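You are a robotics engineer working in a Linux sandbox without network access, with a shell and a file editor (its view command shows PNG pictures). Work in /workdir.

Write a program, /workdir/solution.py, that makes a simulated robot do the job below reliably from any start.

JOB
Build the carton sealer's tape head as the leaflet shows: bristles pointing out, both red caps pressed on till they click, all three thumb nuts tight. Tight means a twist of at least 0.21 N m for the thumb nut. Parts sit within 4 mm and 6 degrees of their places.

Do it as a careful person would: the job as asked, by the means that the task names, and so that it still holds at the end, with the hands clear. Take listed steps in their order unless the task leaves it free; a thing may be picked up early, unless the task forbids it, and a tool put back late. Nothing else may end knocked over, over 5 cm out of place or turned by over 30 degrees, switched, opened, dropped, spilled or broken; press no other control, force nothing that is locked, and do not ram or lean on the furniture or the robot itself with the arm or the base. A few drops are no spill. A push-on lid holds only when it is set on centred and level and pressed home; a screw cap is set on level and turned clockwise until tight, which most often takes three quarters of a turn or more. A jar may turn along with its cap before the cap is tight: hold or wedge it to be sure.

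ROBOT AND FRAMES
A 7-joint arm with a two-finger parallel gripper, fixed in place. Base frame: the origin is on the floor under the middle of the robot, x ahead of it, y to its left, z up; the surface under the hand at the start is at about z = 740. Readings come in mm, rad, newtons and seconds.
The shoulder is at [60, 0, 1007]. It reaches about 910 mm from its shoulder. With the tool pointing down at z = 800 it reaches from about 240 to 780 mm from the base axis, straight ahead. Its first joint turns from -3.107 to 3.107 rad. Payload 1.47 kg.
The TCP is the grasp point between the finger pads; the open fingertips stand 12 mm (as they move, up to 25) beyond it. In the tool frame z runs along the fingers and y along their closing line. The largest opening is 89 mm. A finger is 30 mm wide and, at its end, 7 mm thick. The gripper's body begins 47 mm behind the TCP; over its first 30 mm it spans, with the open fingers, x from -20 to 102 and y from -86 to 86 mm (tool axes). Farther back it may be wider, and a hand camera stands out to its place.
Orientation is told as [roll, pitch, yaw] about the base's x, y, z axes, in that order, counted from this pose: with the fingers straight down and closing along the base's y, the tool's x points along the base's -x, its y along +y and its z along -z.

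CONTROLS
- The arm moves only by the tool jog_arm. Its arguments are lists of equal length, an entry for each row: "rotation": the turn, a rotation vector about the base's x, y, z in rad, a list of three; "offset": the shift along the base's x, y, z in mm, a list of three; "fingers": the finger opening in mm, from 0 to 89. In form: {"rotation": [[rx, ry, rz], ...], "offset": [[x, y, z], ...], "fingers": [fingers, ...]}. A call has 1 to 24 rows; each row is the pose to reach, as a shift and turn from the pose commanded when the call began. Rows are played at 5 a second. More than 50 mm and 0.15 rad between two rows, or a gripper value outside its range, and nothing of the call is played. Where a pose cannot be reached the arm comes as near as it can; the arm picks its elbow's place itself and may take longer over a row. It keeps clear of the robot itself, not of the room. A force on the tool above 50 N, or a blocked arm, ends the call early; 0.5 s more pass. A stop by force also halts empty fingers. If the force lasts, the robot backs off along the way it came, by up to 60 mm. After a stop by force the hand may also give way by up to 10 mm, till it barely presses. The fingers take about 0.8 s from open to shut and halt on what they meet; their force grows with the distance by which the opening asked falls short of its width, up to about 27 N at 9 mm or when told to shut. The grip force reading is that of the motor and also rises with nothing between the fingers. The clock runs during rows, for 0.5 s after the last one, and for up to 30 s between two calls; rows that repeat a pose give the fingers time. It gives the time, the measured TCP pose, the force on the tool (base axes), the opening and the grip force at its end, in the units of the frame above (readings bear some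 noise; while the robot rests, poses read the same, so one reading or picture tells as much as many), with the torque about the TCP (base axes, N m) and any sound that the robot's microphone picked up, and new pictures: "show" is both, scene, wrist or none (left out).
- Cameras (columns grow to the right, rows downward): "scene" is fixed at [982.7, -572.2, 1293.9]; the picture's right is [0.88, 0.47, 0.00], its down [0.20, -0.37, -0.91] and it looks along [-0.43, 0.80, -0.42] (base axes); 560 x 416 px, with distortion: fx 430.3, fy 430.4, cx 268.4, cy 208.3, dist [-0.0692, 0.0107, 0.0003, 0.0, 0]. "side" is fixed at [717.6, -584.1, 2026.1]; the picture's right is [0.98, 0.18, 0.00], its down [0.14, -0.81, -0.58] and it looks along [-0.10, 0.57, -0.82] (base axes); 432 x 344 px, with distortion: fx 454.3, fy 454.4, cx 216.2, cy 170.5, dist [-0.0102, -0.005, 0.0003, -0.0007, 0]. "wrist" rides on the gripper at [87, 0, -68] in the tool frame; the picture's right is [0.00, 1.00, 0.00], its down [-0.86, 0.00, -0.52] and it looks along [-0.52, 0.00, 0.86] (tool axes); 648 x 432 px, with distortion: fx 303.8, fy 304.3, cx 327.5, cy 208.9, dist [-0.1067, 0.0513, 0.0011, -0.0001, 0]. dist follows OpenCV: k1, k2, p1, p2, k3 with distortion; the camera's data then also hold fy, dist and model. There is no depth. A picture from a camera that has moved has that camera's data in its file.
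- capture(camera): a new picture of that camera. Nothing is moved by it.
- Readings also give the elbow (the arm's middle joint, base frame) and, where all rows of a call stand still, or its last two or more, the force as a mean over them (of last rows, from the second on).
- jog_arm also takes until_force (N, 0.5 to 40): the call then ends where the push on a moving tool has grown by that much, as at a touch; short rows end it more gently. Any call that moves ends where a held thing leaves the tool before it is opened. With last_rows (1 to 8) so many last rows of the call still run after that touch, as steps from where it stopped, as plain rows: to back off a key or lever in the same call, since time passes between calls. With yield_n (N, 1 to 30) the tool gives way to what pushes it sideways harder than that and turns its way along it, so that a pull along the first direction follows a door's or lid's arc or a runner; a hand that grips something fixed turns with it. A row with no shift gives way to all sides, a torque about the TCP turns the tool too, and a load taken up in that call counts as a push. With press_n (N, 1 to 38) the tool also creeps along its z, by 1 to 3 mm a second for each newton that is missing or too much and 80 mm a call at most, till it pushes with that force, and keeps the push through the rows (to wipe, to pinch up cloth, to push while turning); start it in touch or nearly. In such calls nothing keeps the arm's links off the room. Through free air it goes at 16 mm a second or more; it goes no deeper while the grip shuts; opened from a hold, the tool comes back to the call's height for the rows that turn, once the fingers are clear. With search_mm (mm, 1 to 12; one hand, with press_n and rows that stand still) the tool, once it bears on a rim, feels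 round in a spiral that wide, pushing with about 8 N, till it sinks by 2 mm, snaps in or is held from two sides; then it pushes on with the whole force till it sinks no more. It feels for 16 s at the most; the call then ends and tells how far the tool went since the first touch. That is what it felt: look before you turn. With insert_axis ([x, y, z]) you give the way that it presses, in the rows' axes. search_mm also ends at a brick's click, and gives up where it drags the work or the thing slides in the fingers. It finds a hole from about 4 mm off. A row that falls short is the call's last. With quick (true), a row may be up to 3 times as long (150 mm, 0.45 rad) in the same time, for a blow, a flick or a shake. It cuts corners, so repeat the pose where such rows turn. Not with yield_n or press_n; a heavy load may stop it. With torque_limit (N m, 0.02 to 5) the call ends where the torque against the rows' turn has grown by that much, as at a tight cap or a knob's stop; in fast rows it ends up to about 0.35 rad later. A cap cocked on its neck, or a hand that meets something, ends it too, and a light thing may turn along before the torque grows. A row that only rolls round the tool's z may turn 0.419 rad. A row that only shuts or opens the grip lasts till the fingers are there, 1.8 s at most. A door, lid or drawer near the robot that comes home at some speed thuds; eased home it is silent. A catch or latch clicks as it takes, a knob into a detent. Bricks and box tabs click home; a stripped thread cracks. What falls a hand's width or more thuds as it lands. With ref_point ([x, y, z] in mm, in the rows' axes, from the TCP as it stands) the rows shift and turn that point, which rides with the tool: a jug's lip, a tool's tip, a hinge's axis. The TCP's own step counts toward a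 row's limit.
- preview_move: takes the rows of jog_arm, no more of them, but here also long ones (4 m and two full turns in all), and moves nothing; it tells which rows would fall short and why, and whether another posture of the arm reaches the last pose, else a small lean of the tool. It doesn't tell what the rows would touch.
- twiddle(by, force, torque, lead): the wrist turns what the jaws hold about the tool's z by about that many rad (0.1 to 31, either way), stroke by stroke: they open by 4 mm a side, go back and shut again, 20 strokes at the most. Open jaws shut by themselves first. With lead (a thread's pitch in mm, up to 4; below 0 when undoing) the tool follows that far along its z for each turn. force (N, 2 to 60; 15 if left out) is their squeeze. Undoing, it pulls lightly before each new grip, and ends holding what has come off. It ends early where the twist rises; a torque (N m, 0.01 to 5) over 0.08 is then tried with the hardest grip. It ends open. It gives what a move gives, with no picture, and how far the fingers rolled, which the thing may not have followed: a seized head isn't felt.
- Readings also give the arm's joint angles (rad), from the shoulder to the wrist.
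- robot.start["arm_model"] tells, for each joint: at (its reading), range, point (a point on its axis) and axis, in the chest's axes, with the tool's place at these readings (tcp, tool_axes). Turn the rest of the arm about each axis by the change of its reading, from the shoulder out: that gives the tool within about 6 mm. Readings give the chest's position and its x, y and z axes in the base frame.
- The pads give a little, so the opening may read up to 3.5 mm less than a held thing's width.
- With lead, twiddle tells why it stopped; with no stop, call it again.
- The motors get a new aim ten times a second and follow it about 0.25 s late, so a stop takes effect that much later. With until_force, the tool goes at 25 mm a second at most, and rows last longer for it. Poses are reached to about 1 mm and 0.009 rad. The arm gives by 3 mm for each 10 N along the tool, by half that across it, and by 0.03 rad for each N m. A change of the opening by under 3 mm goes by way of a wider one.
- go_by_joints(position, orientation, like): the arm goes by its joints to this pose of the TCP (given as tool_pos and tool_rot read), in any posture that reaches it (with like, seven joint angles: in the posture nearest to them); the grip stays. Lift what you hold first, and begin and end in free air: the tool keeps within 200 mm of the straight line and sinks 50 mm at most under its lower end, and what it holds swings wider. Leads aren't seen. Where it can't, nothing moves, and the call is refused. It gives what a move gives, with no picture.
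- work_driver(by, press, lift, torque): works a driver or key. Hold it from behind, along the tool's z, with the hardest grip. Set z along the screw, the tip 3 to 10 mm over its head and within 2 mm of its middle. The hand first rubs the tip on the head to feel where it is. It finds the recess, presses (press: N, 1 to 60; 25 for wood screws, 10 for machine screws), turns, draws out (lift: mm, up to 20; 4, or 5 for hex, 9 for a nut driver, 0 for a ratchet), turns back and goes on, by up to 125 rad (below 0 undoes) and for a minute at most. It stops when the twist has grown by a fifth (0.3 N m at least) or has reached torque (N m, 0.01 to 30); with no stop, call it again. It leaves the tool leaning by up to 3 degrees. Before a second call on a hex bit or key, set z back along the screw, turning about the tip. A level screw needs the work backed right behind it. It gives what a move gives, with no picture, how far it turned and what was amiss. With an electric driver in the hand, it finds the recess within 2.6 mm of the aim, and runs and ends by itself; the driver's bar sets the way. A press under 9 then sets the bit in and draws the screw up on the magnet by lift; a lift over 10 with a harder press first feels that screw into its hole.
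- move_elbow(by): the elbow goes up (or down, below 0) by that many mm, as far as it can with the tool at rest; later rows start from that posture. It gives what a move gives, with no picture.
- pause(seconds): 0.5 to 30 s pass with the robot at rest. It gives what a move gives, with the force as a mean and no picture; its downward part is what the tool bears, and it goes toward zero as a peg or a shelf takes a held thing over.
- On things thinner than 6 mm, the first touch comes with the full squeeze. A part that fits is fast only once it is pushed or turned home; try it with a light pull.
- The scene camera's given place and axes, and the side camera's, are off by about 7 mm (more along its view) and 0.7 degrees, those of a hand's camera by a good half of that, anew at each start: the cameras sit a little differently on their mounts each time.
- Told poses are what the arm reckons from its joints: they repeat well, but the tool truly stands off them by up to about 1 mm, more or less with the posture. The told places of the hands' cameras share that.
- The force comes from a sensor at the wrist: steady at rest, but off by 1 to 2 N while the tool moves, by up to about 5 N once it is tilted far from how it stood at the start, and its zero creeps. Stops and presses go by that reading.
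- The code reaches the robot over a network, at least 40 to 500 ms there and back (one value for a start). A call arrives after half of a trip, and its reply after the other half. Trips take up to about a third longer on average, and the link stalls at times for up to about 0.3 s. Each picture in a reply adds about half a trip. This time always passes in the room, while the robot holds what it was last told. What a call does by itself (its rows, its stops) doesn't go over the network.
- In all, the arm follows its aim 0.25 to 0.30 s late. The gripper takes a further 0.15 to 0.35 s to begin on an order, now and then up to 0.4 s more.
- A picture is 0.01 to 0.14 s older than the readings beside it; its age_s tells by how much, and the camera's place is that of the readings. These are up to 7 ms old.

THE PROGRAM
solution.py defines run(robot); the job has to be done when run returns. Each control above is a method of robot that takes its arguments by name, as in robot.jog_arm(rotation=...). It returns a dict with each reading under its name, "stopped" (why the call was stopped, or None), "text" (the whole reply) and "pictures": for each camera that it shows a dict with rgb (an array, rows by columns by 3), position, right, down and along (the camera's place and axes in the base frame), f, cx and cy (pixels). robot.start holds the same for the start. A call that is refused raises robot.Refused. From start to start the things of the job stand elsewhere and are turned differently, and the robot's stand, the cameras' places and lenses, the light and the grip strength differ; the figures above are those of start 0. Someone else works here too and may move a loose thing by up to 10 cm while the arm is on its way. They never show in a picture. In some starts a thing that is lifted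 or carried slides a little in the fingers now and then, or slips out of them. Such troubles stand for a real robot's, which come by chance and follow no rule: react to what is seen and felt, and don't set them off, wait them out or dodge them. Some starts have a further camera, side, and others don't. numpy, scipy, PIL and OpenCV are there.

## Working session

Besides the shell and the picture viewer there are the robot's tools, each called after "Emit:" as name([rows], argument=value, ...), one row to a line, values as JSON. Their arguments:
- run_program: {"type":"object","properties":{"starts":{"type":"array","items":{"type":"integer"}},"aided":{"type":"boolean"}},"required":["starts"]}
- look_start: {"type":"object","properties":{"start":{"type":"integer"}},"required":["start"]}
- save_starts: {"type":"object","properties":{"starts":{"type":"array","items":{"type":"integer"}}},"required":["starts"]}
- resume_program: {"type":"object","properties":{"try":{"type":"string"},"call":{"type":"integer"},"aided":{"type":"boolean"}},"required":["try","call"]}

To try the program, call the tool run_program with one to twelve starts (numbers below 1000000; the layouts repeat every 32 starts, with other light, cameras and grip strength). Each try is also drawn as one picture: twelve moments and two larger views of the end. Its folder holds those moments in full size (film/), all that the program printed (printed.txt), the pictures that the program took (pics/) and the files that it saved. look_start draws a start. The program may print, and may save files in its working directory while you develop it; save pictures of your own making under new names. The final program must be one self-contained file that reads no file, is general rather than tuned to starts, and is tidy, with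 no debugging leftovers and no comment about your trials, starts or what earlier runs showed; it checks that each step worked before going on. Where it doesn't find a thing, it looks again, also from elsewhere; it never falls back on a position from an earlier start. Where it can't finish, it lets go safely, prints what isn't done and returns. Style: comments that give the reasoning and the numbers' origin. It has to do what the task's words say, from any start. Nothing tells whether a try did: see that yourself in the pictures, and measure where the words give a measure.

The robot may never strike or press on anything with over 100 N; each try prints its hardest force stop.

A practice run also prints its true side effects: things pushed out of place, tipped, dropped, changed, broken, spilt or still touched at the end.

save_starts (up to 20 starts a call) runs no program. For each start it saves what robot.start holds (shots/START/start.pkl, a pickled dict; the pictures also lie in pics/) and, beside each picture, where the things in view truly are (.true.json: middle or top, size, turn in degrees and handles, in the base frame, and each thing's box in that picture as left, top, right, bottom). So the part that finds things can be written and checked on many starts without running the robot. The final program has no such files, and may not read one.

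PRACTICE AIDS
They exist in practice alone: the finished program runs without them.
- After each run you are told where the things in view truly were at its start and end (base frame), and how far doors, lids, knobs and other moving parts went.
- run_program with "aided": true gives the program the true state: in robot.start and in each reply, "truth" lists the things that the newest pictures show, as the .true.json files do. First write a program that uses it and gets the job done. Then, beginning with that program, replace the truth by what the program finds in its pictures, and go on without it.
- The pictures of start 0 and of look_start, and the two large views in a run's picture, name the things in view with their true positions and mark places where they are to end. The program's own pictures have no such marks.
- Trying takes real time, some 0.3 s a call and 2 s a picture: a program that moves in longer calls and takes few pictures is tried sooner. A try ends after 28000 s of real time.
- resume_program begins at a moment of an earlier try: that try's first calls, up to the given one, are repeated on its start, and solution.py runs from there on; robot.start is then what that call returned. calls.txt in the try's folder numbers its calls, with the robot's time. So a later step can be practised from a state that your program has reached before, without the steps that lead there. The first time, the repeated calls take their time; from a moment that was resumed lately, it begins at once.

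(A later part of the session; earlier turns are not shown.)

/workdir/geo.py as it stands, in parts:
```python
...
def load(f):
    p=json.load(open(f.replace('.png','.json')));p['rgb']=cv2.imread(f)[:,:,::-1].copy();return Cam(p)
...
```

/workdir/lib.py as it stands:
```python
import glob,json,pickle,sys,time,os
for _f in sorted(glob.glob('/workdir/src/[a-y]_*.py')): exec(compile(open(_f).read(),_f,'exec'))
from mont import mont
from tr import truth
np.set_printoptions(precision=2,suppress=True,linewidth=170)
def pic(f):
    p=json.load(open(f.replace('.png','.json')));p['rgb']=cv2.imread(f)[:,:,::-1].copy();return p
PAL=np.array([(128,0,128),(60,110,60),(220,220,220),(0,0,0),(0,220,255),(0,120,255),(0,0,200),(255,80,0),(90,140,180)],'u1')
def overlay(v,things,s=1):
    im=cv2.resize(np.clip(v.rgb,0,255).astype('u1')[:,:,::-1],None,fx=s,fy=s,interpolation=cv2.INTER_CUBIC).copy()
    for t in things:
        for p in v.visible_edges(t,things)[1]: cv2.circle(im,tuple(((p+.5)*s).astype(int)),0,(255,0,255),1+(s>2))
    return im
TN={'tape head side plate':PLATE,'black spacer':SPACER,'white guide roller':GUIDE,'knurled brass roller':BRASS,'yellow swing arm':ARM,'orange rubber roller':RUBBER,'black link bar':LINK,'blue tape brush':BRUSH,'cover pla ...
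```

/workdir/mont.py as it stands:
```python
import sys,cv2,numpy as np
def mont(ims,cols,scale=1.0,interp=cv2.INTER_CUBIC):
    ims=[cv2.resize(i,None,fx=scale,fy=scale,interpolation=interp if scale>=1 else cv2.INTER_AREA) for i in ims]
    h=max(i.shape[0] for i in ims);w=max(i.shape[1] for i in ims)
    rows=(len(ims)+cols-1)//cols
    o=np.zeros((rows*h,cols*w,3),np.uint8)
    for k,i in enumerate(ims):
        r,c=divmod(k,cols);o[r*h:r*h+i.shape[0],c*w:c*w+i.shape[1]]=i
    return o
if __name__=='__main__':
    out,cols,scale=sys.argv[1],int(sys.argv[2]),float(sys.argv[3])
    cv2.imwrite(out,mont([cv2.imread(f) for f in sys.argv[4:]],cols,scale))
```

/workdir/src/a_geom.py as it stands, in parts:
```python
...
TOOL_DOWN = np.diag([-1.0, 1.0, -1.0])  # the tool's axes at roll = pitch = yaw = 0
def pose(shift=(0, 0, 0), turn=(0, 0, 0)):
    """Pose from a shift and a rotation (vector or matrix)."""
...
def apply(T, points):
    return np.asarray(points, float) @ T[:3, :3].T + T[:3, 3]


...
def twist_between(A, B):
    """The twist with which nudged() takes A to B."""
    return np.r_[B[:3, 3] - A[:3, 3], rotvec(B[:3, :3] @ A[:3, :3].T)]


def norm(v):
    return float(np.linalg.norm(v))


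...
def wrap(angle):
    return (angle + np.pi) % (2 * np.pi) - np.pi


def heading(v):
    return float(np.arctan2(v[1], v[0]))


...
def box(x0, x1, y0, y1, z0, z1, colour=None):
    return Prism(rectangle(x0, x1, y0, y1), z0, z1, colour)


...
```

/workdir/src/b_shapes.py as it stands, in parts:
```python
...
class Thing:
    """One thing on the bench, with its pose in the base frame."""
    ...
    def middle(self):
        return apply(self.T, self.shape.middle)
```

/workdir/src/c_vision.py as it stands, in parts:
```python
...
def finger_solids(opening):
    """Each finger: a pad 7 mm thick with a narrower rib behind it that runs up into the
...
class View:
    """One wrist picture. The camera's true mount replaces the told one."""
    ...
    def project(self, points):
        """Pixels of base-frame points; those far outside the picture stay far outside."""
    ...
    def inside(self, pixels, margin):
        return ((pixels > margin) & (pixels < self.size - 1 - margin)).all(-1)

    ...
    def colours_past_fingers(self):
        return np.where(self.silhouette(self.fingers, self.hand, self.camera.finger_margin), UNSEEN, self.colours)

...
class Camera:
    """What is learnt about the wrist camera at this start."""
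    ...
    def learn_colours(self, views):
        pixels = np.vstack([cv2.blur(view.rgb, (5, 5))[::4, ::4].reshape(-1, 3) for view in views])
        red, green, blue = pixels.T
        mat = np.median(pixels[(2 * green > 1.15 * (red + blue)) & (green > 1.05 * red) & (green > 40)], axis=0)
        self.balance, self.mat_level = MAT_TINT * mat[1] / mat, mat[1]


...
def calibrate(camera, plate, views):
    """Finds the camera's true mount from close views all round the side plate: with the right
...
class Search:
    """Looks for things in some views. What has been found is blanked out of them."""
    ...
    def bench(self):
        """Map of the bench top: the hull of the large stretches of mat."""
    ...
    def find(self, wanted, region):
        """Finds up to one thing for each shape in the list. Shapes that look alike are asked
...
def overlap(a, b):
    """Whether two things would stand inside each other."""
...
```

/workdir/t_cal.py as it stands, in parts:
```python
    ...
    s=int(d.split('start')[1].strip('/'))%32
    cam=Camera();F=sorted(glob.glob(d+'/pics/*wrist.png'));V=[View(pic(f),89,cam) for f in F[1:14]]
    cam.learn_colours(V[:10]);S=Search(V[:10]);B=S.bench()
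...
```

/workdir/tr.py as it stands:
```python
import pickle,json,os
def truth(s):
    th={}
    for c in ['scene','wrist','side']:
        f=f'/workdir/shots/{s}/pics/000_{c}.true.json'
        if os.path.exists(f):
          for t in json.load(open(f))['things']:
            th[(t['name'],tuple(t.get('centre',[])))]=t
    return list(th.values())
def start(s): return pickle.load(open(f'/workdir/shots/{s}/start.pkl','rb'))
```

```bash
cd /workdir && export OMP_NUM_THREADS=1 OPENBLAS_NUM_THREADS=1 && cat > t_survey.py <<'E'
from lib import *
O=[]
def crop(v,t,things,n=60):
    c=v.project(t.middle).astype(int);im=cv2.copyMakeBorder(overlay(v,[t],2),2*n,2*n,2*n,2*n,0);cl=cv2.copyMakeBorder(cv2.resize(PAL[v.colours],None,fx=2,fy=2,interpolation=0),2*n,2*n,2*n,2*n,0)
    return [a[2*c[1]:2*c[1]+4*n,2*c[0]:2*c[0]+4*n] for a in (im,cl)]
for d in sys.argv[2:]:
    s=int(d.split('start')[1].strip('/'))%32
    cam=Camera();V=[View(pic(f),89,cam) for f in sorted(glob.glob(d+'/pics/*wrist.png'))[1:14]]
    t0=time.time();cam.learn_colours(V[:10])
    if not os.path.exists(d+'/cal.pkl'):
        S=Search(V[:10]);B=S.bench()
        out=S.find([LEAFLET],B)+S.find([PLATE,COVER],B);P=[t for t in out if t.shape is PLATE][0]
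        calibrate(cam,P,V[10:]);pickle.dump((cam.mount,P.T),open(d+'/cal.pkl','wb'))
    cam.mount,T=pickle.load(open(d+'/cal.pkl','rb'));P=Thing(PLATE,T);P.rating=1;cam.finger_margin=4
    t1=time.time()
    S=Search(V,[P]);B=S.bench();out=[P];rej=[]
    B=ndimage.binary_erosion(B,iterations=2)
    for w in [[LEAFLET],[BIN],[COVER],[ARM,ARM],[BRUSH],[LINK],[RUBBER]*2+[CAP]*2,[BRASS]+[NUT]*3,[GUIDE]*2,[SPACER]*3]:
        out+=S.find(w,B)
        rej+=[(round(r,2),t.shape.name[:7]) for r,t in S.rated if r>.45 and not any(overlap(t,k) for k in S.known)]
    print(d,len(out),'t',round(t1-t0,1),round(time.time()-t1,1),'rej',' '.join(f'{n} {r}' for r,n in sorted(rej)[::-1][:3]))
    T=truth(s);txt=''
    for t in out:
        e=[norm(t.middle-k['centre']) for k in T if TN[k['name']] is t.shape]
        if e and min(e)>4.5 or t.rating<.7: txt+=f"{t.shape.name[:7]} {t.rating:.2f}"+(f" E{min(e):.0f} {t.middle.round()}" if e and min(e)>4.5 else '')+'; '
        if e and min(e)>4.5:
            vv=[v for v,c in zip(V,S.colours) if v.inside(v.project(t.middle),0) and v.colours_past_fingers()[tuple(v.project(t.middle).astype(int)[::-1])]]
            if vv: O+=crop(min(vv,key=lambda v:norm(v.T[:3,3]-t.middle)),t,out)
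    print('  ',txt)
if O: cv2.imwrite(sys.argv[1],mont(O[:24],8))
E
(python3 t_survey.py v/a.png runs/007_start{0,1,5,13} > /tmp/o1 &  python3 t_survey.py v/b.png runs/007_start{8,16,17,4} > /tmp/o2; wait; cat /tmp/o1 /tmp/o2; python3 mont.py v/c.png 1 1 v/a.png v/b.png)
```

```text
runs/007_start0 21 t 9.7 25.5 rej tape br 0.72 tape br 0.72 tape br 0.71
   tape br 0.74 E983 [218. 898. 770.]; black s 0.87 E306 [132. 922. 771.]; black s 0.75 E330 [ 88. 909. 749.]; black s 0.67; 
runs/007_start1 21 t 11.3 21.7 rej white r 0.85 white r 0.85 white r 0.85
   link ba 0.69; white r 0.87 E449 [616. 908. 751.]; black s 0.64; black s 0.63 E361 [ 63. 952. 749.]; black s 0.63; 
runs/007_start5 21 t 10.0 25.6 rej tape br 0.75 tape br 0.71 white r 0.65
   black s 0.66; 
runs/007_start13 21 t 10.2 21.9 rej white r 0.92 white r 0.75 black s 0.72
   white r 0.94 E258 [616. 900. 751.]; 
runs/007_start8 21 t 8.4 24.1 rej tape br 0.73 tape br 0.73 white r 0.68
   leaflet 0.69; swing a 0.67 E5 [ 356. -455.  774.]; tape br 0.78 E902 [780. 426. 770.]; link ba 0.67; red cap 0.70; orange  0.69; red cap 0.66; orange  0.64 E10 [546.  20. 774.]; thumb n 0.67; white r 0.86 E817 [ 777. -795.  751.]; black s 0.70 E426 [973. 284. 749.]; 
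runs/007_start16 21 t 9.8 24.6 rej black s 0.77 black s 0.77 white r 0.63
   black s 0.81 E230 [133. 922. 771.]; 
runs/007_start17 21 t 9.1 24.6 rej white r 0.88 white r 0.66 white r 0.62
   leaflet 0.61; bin 0.68; white r 0.90 E694 [ 785. -801.  751.]; black s 0.67; 
runs/007_start4 21 t 10.5 21.9 rej white r 0.71 white r 0.61 white r 0.55
   
```

View /workdir/v/c.png

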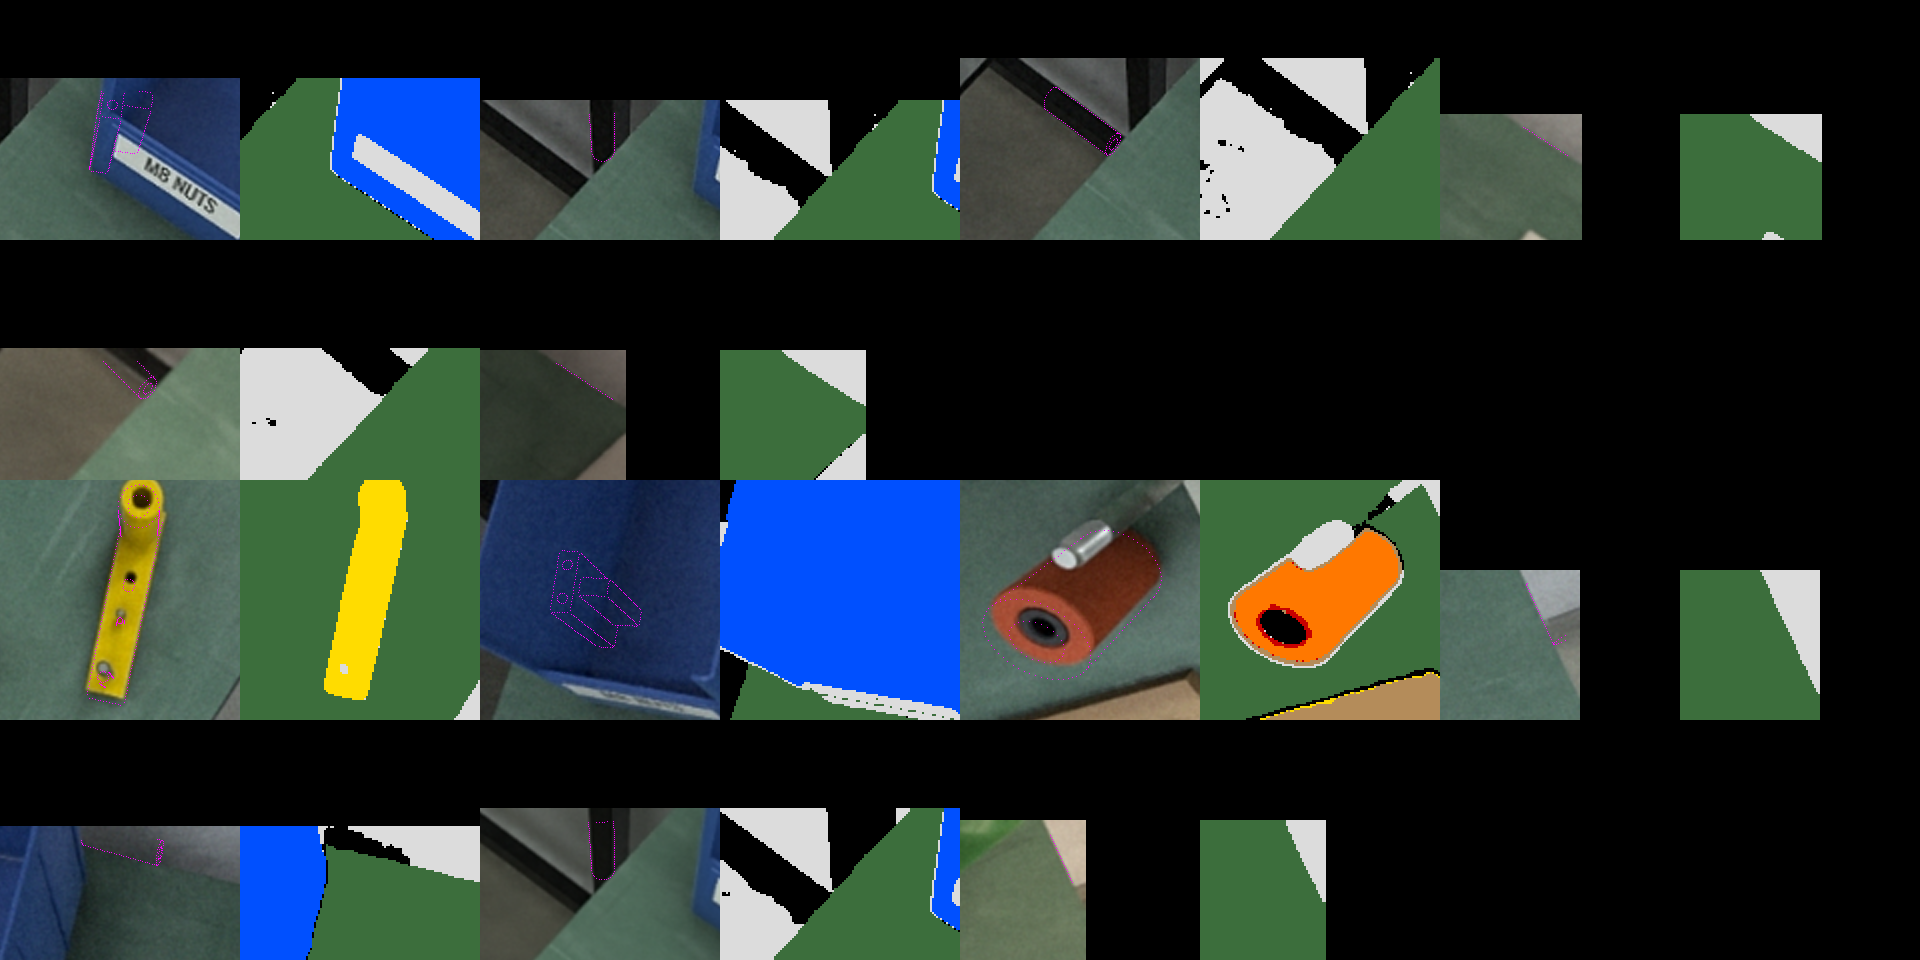

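```bash
cd /workdir && export OMP_NUM_THREADS=1 OPENBLAS_NUM_THREADS=1 && python3 - <<'E'
from lib import *
from tr import start
for s in (0,1,2,3,9,17,30):
    st=start(s);m=st['arm_model'];print(s,np.array(m['point'][1])+st['chest position'],st['tool_pos'],st['tool_rot'],st['joint angles'])
print(m['range'])
L=pickle.load(open('runs/007_start8/log.pkl','rb'))
for l in L[1:]:
    T=pose(l['tool_pos'],Rotation.from_euler('xyz',l['tool_rot']).as_matrix()@TOOL_DOWN)
    print(round(l['time'],1),np.array(l['joint angles']).round(3).tolist(),(twist_between(l['want'],T)*[1,1,1,1e3,1e3,1e3]).round(1) if 'want' in l else '',l['ft_force'])
# where are parts: radius, azimuth ranges by kind
import collections
D=collections.defaultdict(list)
for s in range(32):
    for t in truth(s):
        c=np.array(t['centre']);D[t['name']].append((np.hypot(c[0]-60,c[1]),np.degrees(np.arctan2(c[1],c[0]-60)),s))
for k,v in D.items():
    v=np.array(v);print(k,len(v),'r',v[:,0].min().round(),v[:,0].max().round(),'az',v[:,1].min().round(),v[:,1].max().round(),'far',[(int(s),int(r)) for r,a,s in v if r>700])
E
```

```text
0 [  60.    -0.2 1006.9] [160.5, 373.6, 1077.8] [0.0, 0.0, 0.0] [1.323, -0.311, -0.014, 2.04, -0.003, 1.412, -1.831]
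1 [  60.1    0.  1006.9] [89.6, 356.6, 1004.4] [0.0, -0.002, 0.002] [1.47, -0.403, 0.017, 2.327, 0.005, 1.216, -1.66]
2 [  59.8    0.1 1007.1] [440.7, -301.9, 1040.8] [0.0, 0.0, 0.002] [-0.623, 0.021, -0.049, 1.805, 0.002, 1.316, 2.468]
3 [  60.1   -0.1 1006.9] [372.3, 383.1, 1085.8] [0.0, 0.0, -0.002] [0.873, 0.056, 0.016, 1.634, 0.0, 1.452, -2.253]
9 [  60.     0.  1007.1] [376.6, 107.5, 1086.6] [0.0, 0.0, 0.0] [1.162, -0.623, -0.588, 2.142, -0.33, 1.541, -2.464]
17 [  59.8   -0.1 1006.9] [370.6, 126.3, 1092.8] [0.0, 0.0, 0.001] [1.199, -0.607, -0.572, 2.121, -0.314, 1.55, -2.423]
30 [  60.1    0.2 1007. ] [462.7, -21.4, 989.3] [0.0, 0.0, 0.003] [1.449, 1.087, -2.023, 2.138, 0.927, 1.648, 2.311]
[[-3.05433, 3.05433], [-2.02458, 2.05949], [-3.05433, 3.05433], [-0.05236, 3.15905], [-3.05433, 3.05433], [-1.65806, 3.10669], [-3.05433, 3.05433]]
4.4 [-1.19, -0.105, 0.223, 2.14, 0.051, 0.475, -0.038] [-0.  -0.1 -0.2 -0.   0.   2.3] [0.3, -0.3, -0.3]
6.8 [-0.935, -0.122, 0.572, 2.136, 0.134, 0.48, -0.096] [-0.1  0.2  0.1 -3.   1.1  1.1] [-0.1, -0.3, 0.5]
9.2 [-0.613, -0.157, 0.848, 2.135, 0.239, 0.489, -0.168] [-0.2 -0.1  0.1 -1.6 -0.4 -3.4] [0.4, -0.4, -0.6]
11.7 [-0.234, -0.213, 1.063, 2.126, 0.386, 0.508, -0.271] [-0.3  0.9 -0.1  4.1  1.8  0.9] [0.2, -0.6, -0.1]
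14.1 [0.19, -0.318, 1.213, 2.114, 0.572, 0.559, -0.4] [-0.1 -0.8 -0.4 -0.3 -4.  -0.9] [0.3, -0.3, -0.1]
15.7 [0.572, -0.67, 0.75, 2.304, 0.588, 1.107, -0.463] [ 0.8 -0.4  0.6  7.2  4.5 -3.8] [0.7, -0.3, -0.3]
17.7 [0.188, -0.552, 0.586, 2.309, 0.4, 1.038, -0.323] [ 0.  -0.3 -0.2 -4.4  5.8  4.6] [0.2, -0.3, 0.3]
19.8 [-0.182, -0.485, 0.374, 2.321, 0.234, 0.99, -0.185] [-0.3  0.2 -0.2 -2.6  2.4 -0.8] [0.0, 0.2, -0.1]
21.9 [-0.539, -0.457, 0.129, 2.33, 0.084, 0.967, -0.063] [-0.7 -0.2  1.4  3.7 -3.7 -4.1] [0.4, -0.6, 0.2]
24.7 [-0.853, -0.452, -0.131, 2.33, -0.082, 0.965, 0.063] [ 1.5  0.9 -1.1  0.5  4.8  5.5] [-0.2, -0.1, -0.1]
28.1 [-0.466, 0.168, 0.154, 2.072, -0.035, 0.902, 0.026] [-1.4 -1.  -0.4 -2.5 -1.3 -3. ] [0.2, 0.0, 0.0]
33.1 [-0.578, 0.129, 0.29, 2.124, -0.045, 0.894, -2.149] [1.1 0.3 0.1 1.9 0.6 1.2] [0.1, 0.0, 0.0]
38.7 [-0.368, 0.119, 0.047, 2.131, -0.003, 0.89, 1.0]  [0.0, 0.2, 0.0]
41.2 [-0.41, 0.126, 0.079, 2.122, -0.01, 0.897, 2.187] [ 0.1 -0.7  0.2  3.2  2.3  1. ] [0.1, -0.1, 0.1]
42.2 [-0.41, 0.126, 0.08, 2.122, -0.01, 0.897, 2.185] [-0.2  0.8 -0.2 -0.  -0.   4. ] [0.1, -0.2, 0.1]
43.1 [-0.41, 0.126, 0.08, 2.122, -0.01, 0.897, 2.185] [-0.3  0.   0.   0.   0.   0. ] [0.0, -0.2, 0.1]
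44.0 [-0.41, 0.129, 0.08, 2.117, -0.01, 0.899, 2.187] [ 1.2 -0.5 -0.1  0.   0.   0. ] [-0.1, -0.2, 0.2]
44.9 [-0.41, 0.129, 0.08, 2.117, -0.01, 0.899, 2.187] [ 0.2  0.1 -0.1  0.   0.   0. ] [0.1, 0.0, 0.2]
45.9 [-0.41, 0.126, 0.08, 2.124, -0.01, 0.897, 2.185] [-1.   0.6  0.2  0.   0.   0. ] [0.2, 0.1, 0.0]
46.7 [-0.41, 0.126, 0.08, 2.122, -0.01, 0.897, 2.185] [ 0.5 -0.1  0.1  0.   0.   0. ] [0.1, 0.1, -0.1]
47.6 [-0.41, 0.126, 0.08, 2.122, -0.01, 0.897, 2.185] [-0.1 -0.3  0.   0.   0.   0. ] [0.2, 0.1, 0.0]
48.6 [-0.41, 0.126, 0.08, 2.122, -0.01, 0.897, 2.185] [ 0.  -0.3  0.   0.   0.   0. ] [0.1, 0.1, 0.0]
49.5 [-0.41, 0.126, 0.08, 2.122, -0.01, 0.897, 2.185] [ 0.  -0.3  0.   0.   0.   0. ] [0.3, 0.0, 0.1]
50.4 [-0.41, 0.126, 0.08, 2.122, -0.01, 0.897, 2.185] [0.  0.3 0.  0.  0.  0. ] [0.1, 0.1, 0.2]
51.3 [-0.41, 0.126, 0.08, 2.122, -0.01, 0.897, 2.185] [0.  0.3 0.  0.  0.  0. ] [0.2, 0.1, 0.0]
52.2 [-0.41, 0.126, 0.08, 2.122, -0.01, 0.897, 2.185] [0.  0.3 0.  0.  0.  0. ] [0.3, 0.3, 0.1]
tape head side plate 32 r 414.0 617.0 az -18.0 48.0 far []
black spacer 96 r 272.0 771.0 az -49.0 93.0 far [(0, 748), (5, 771), (12, 749), (13, 724), (16, 753), (18, 763), (23, 767), (29, 768)]
white guide roller 64 r 270.0 858.0 az -41.0 98.0 far [(1, 722), (10, 726), (13, 857), (15, 731), (16, 768), (22, 737), (23, 724), (29, 754)]
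knurled brass roller 32 r 233.0 741.0 az -32.0 88.0 far [(1, 740), (16, 701)]
yellow swing arm 64 r 255.0 743.0 az -64.0 36.0 far [(5, 742), (12, 703)]
orange rubber roller 64 r 214.0 816.0 az -27.0 95.0 far [(1, 704), (1, 711), (8, 721), (11, 709), (12, 765), (14, 765), (16, 712), (23, 816), (25, 801), (27, 724), (27, 752), (29, 736)]
black link bar 32 r 218.0 447.0 az -40.0 48.0 far []
blue tape brush 32 r 325.0 776.0 az -68.0 21.0 far [(6, 745), (8, 775), (13, 747), (24, 756), (26, 742)]
cover plate 32 r 494.0 895.0 az -56.0 14.0 far [(0, 807), (1, 830), (2, 700), (5, 895), (6, 742), (8, 750), (9, 764), (12, 745), (13, 867), (14, 853), (17, 700), (18, 767), (21, 700), (23, 774), (29, 700)]
red retaining cap 64 r 310.0 810.0 az -9.0 94.0 far [(0, 702), (1, 810), (20, 707), (23, 723)]
```

```bash
cd /workdir && export OMP_NUM_THREADS=1 OPENBLAS_NUM_THREADS=1 && python3 - <<'E'
from lib import *
from tr import start
st=start(0);m=st['arm_model'];P=np.array(m['point']);R=np.array(m['tool_axes'])
print('joint points in tool frame',((P-m['tcp'])@R.T)[4:]);print(np.linalg.norm(P[3]-P[1]),np.linalg.norm(P[5]-P[3]))
for s in range(32):
    t=[t for t in truth(s) if 'cover' in t['name']][0];c=np.array(t['centre']);y=np.radians(t['yaw'])
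    k=c[:2]+47.5*np.array([-np.sin(y),np.cos(y)])-[60,0]
    if norm(k)>680: print(s,c,t['yaw'],t['tilt'],t['foot_top_z'],'knob r',round(norm(k)),'cover y vs radial',round(np.degrees(wrap(y+np.pi/2-heading(k)))),{k:v for k,v in t.items() if 'hand' in k})
E
python3 mont.py v/a.png 3 1 runs/007_start5/pics/*00[23]_wrist.png runs/007_start13/pics/*00[23]_wrist.png runs/007_start1/pics/*00[23]_wrist.png; ls runs/007_start5/pics | head -12
```

```text
joint points in tool frame [[  19.48  -73.42 -246.79]
 [  19.48  -73.42 -246.79]
 [   0.04   -0.01 -149.8 ]]
297.65073492266066 351.22000227777465
0 [857. 131. 766.] 65.0 9 [735.0, 798.0] knob r 769 cover y vs radial 144 {}
1 [866. 200. 770.] 124.0 6 [740.0, 801.0] knob r 786 cover y vs radial -159 {}
2 [ 602. -444.  756.] -30.0 0 [740.0, 772.0] knob r 695 cover y vs radial 95 {}
5 [955.  29. 768.] 96.0 6 [738.0, 798.0] knob r 848 cover y vs radial -176 {}
6 [ 664. -432.  771.] 177.0 10 [740.0, 801.0] knob r 769 cover y vs radial -54 {}
8 [ 478. -623.  756.] 2.0 0 [740.0, 772.0] knob r 710 cover y vs radial 146 {}
9 [ 604. -537.  766.] -49.0 8 [735.0, 796.0] knob r 769 cover y vs radial 82 {}
12 [803.  59. 756.] 9.0 0 [740.0, 772.0] knob r 743 cover y vs radial 91 {}
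13 [903. 203. 771.] 115.0 7 [740.0, 802.0] knob r 821 cover y vs radial -168 {}
14 [913.  23. 771.] -7.0 6 [740.0, 802.0] knob r 862 cover y vs radial 78 {}
16 [758.  34. 769.] -43.0 6 [739.0, 798.0] knob r 734 cover y vs radial 42 {}
17 [ 526. -523.  772.] 113.0 16 [740.0, 804.0] knob r 687 cover y vs radial -105 {}
18 [ 717. -397.  770.] 3.0 6 [740.0, 801.0] knob r 742 cover y vs radial 121 {}
21 [ 598. -449.  772.] -101.0 0 [756.0, 788.0] knob r 743 cover y vs radial 27 {}
23 [817. 165. 769.] -163.0 8 [740.0, 798.0] knob r 780 cover y vs radial -82 {}
25 [739. 119. 768.] -59.0 5 [740.0, 797.0] knob r 734 cover y vs radial 20 {}
26 [ 552. -420.  772.] -92.0 0 [756.0, 788.0] knob r 685 cover y vs radial 36 {}
29 [ 645. -385.  772.] 130.0 8 [740.0, 804.0] knob r 688 cover y vs radial -103 {}
31 [ 583. -441.  772.] -89.0 0 [756.0, 788.0] knob r 721 cover y vs radial 39 {}
000_scene.json
000_scene.png
000_side.json
000_side.png
000_wrist.json
000_wrist.png
003_wrist.json
003_wrist.png
004_wrist.json
004_wrist.png
005_wrist.json
005_wrist.png
```

View /workdir/v/a.png

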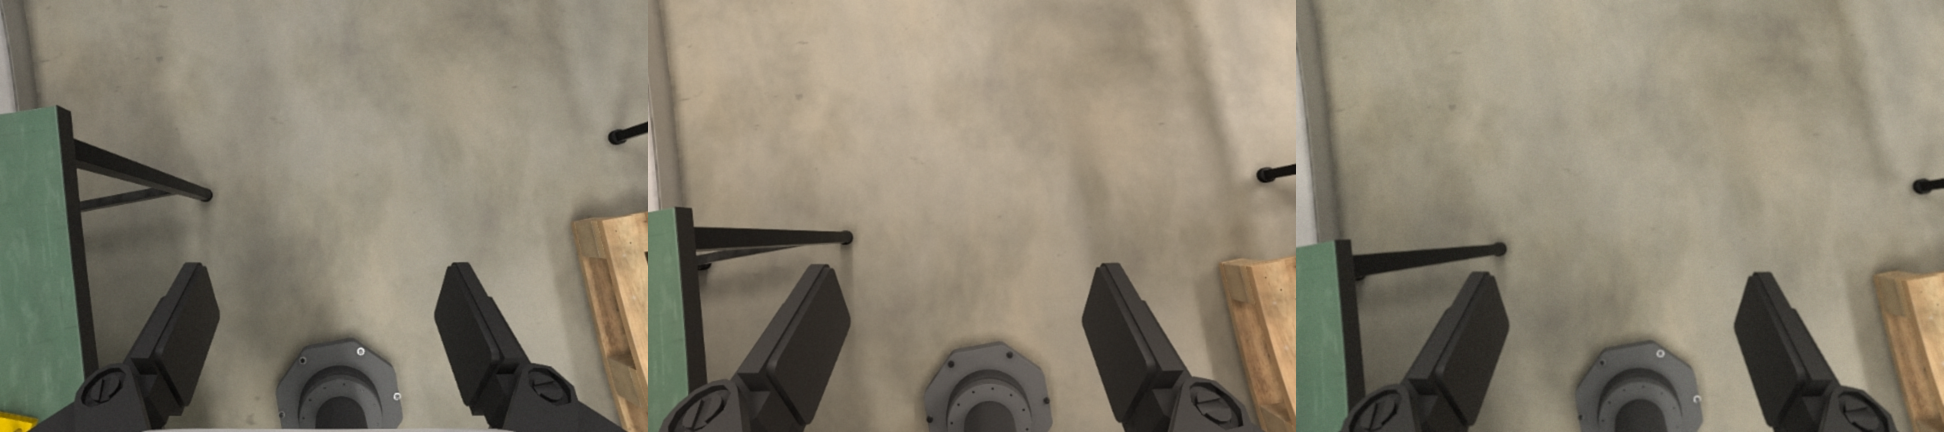

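```bash
cd /workdir && export OMP_NUM_THREADS=1 OPENBLAS_NUM_THREADS=1 && python3 - <<'E'
from lib import *
from tr import start
O=[]
BODY=[box(-20,20,-50,50,-77,-47),box(20,102,-46,46,-110,-47),box(-40,40,-52,52,-160,-77),box(-46,46,-46,46,-295,-160)]
for s,c in ((2,'scene'),(30,'scene'),(2,'side'),(6,'scene'),(8,'scene'),(21,'scene')):
    st=start(s)
    if c not in st['pictures']: continue
    p=st['pictures'][c];v=View(p,89,Camera())
    T=pose(st['tool_pos'],Rotation.from_euler('xyz',st['tool_rot']).as_matrix()@TOOL_DOWN)
    k=3;im=cv2.resize(np.array(p['rgb'])[:,:,::-1],None,fx=k,fy=k,interpolation=cv2.INTER_CUBIC)
    for b in BODY+finger_solids(89): cv2.polylines(im,[cv2.convexHull((v.project(apply(T,b.hull))*k).astype(np.int32))],1,(255,0,255))
    cc=(v.project(apply(T,[20,0,-80]))*k).astype(int);im=cv2.copyMakeBorder(im,300,300,300,300,0)
    O.append(im[max(cc[1],0):max(cc[1],0)+600,max(cc[0],0):max(cc[0],0)+600])
cv2.imwrite('v/a.png',mont(O,3))
E
```

```text
(no output)
```

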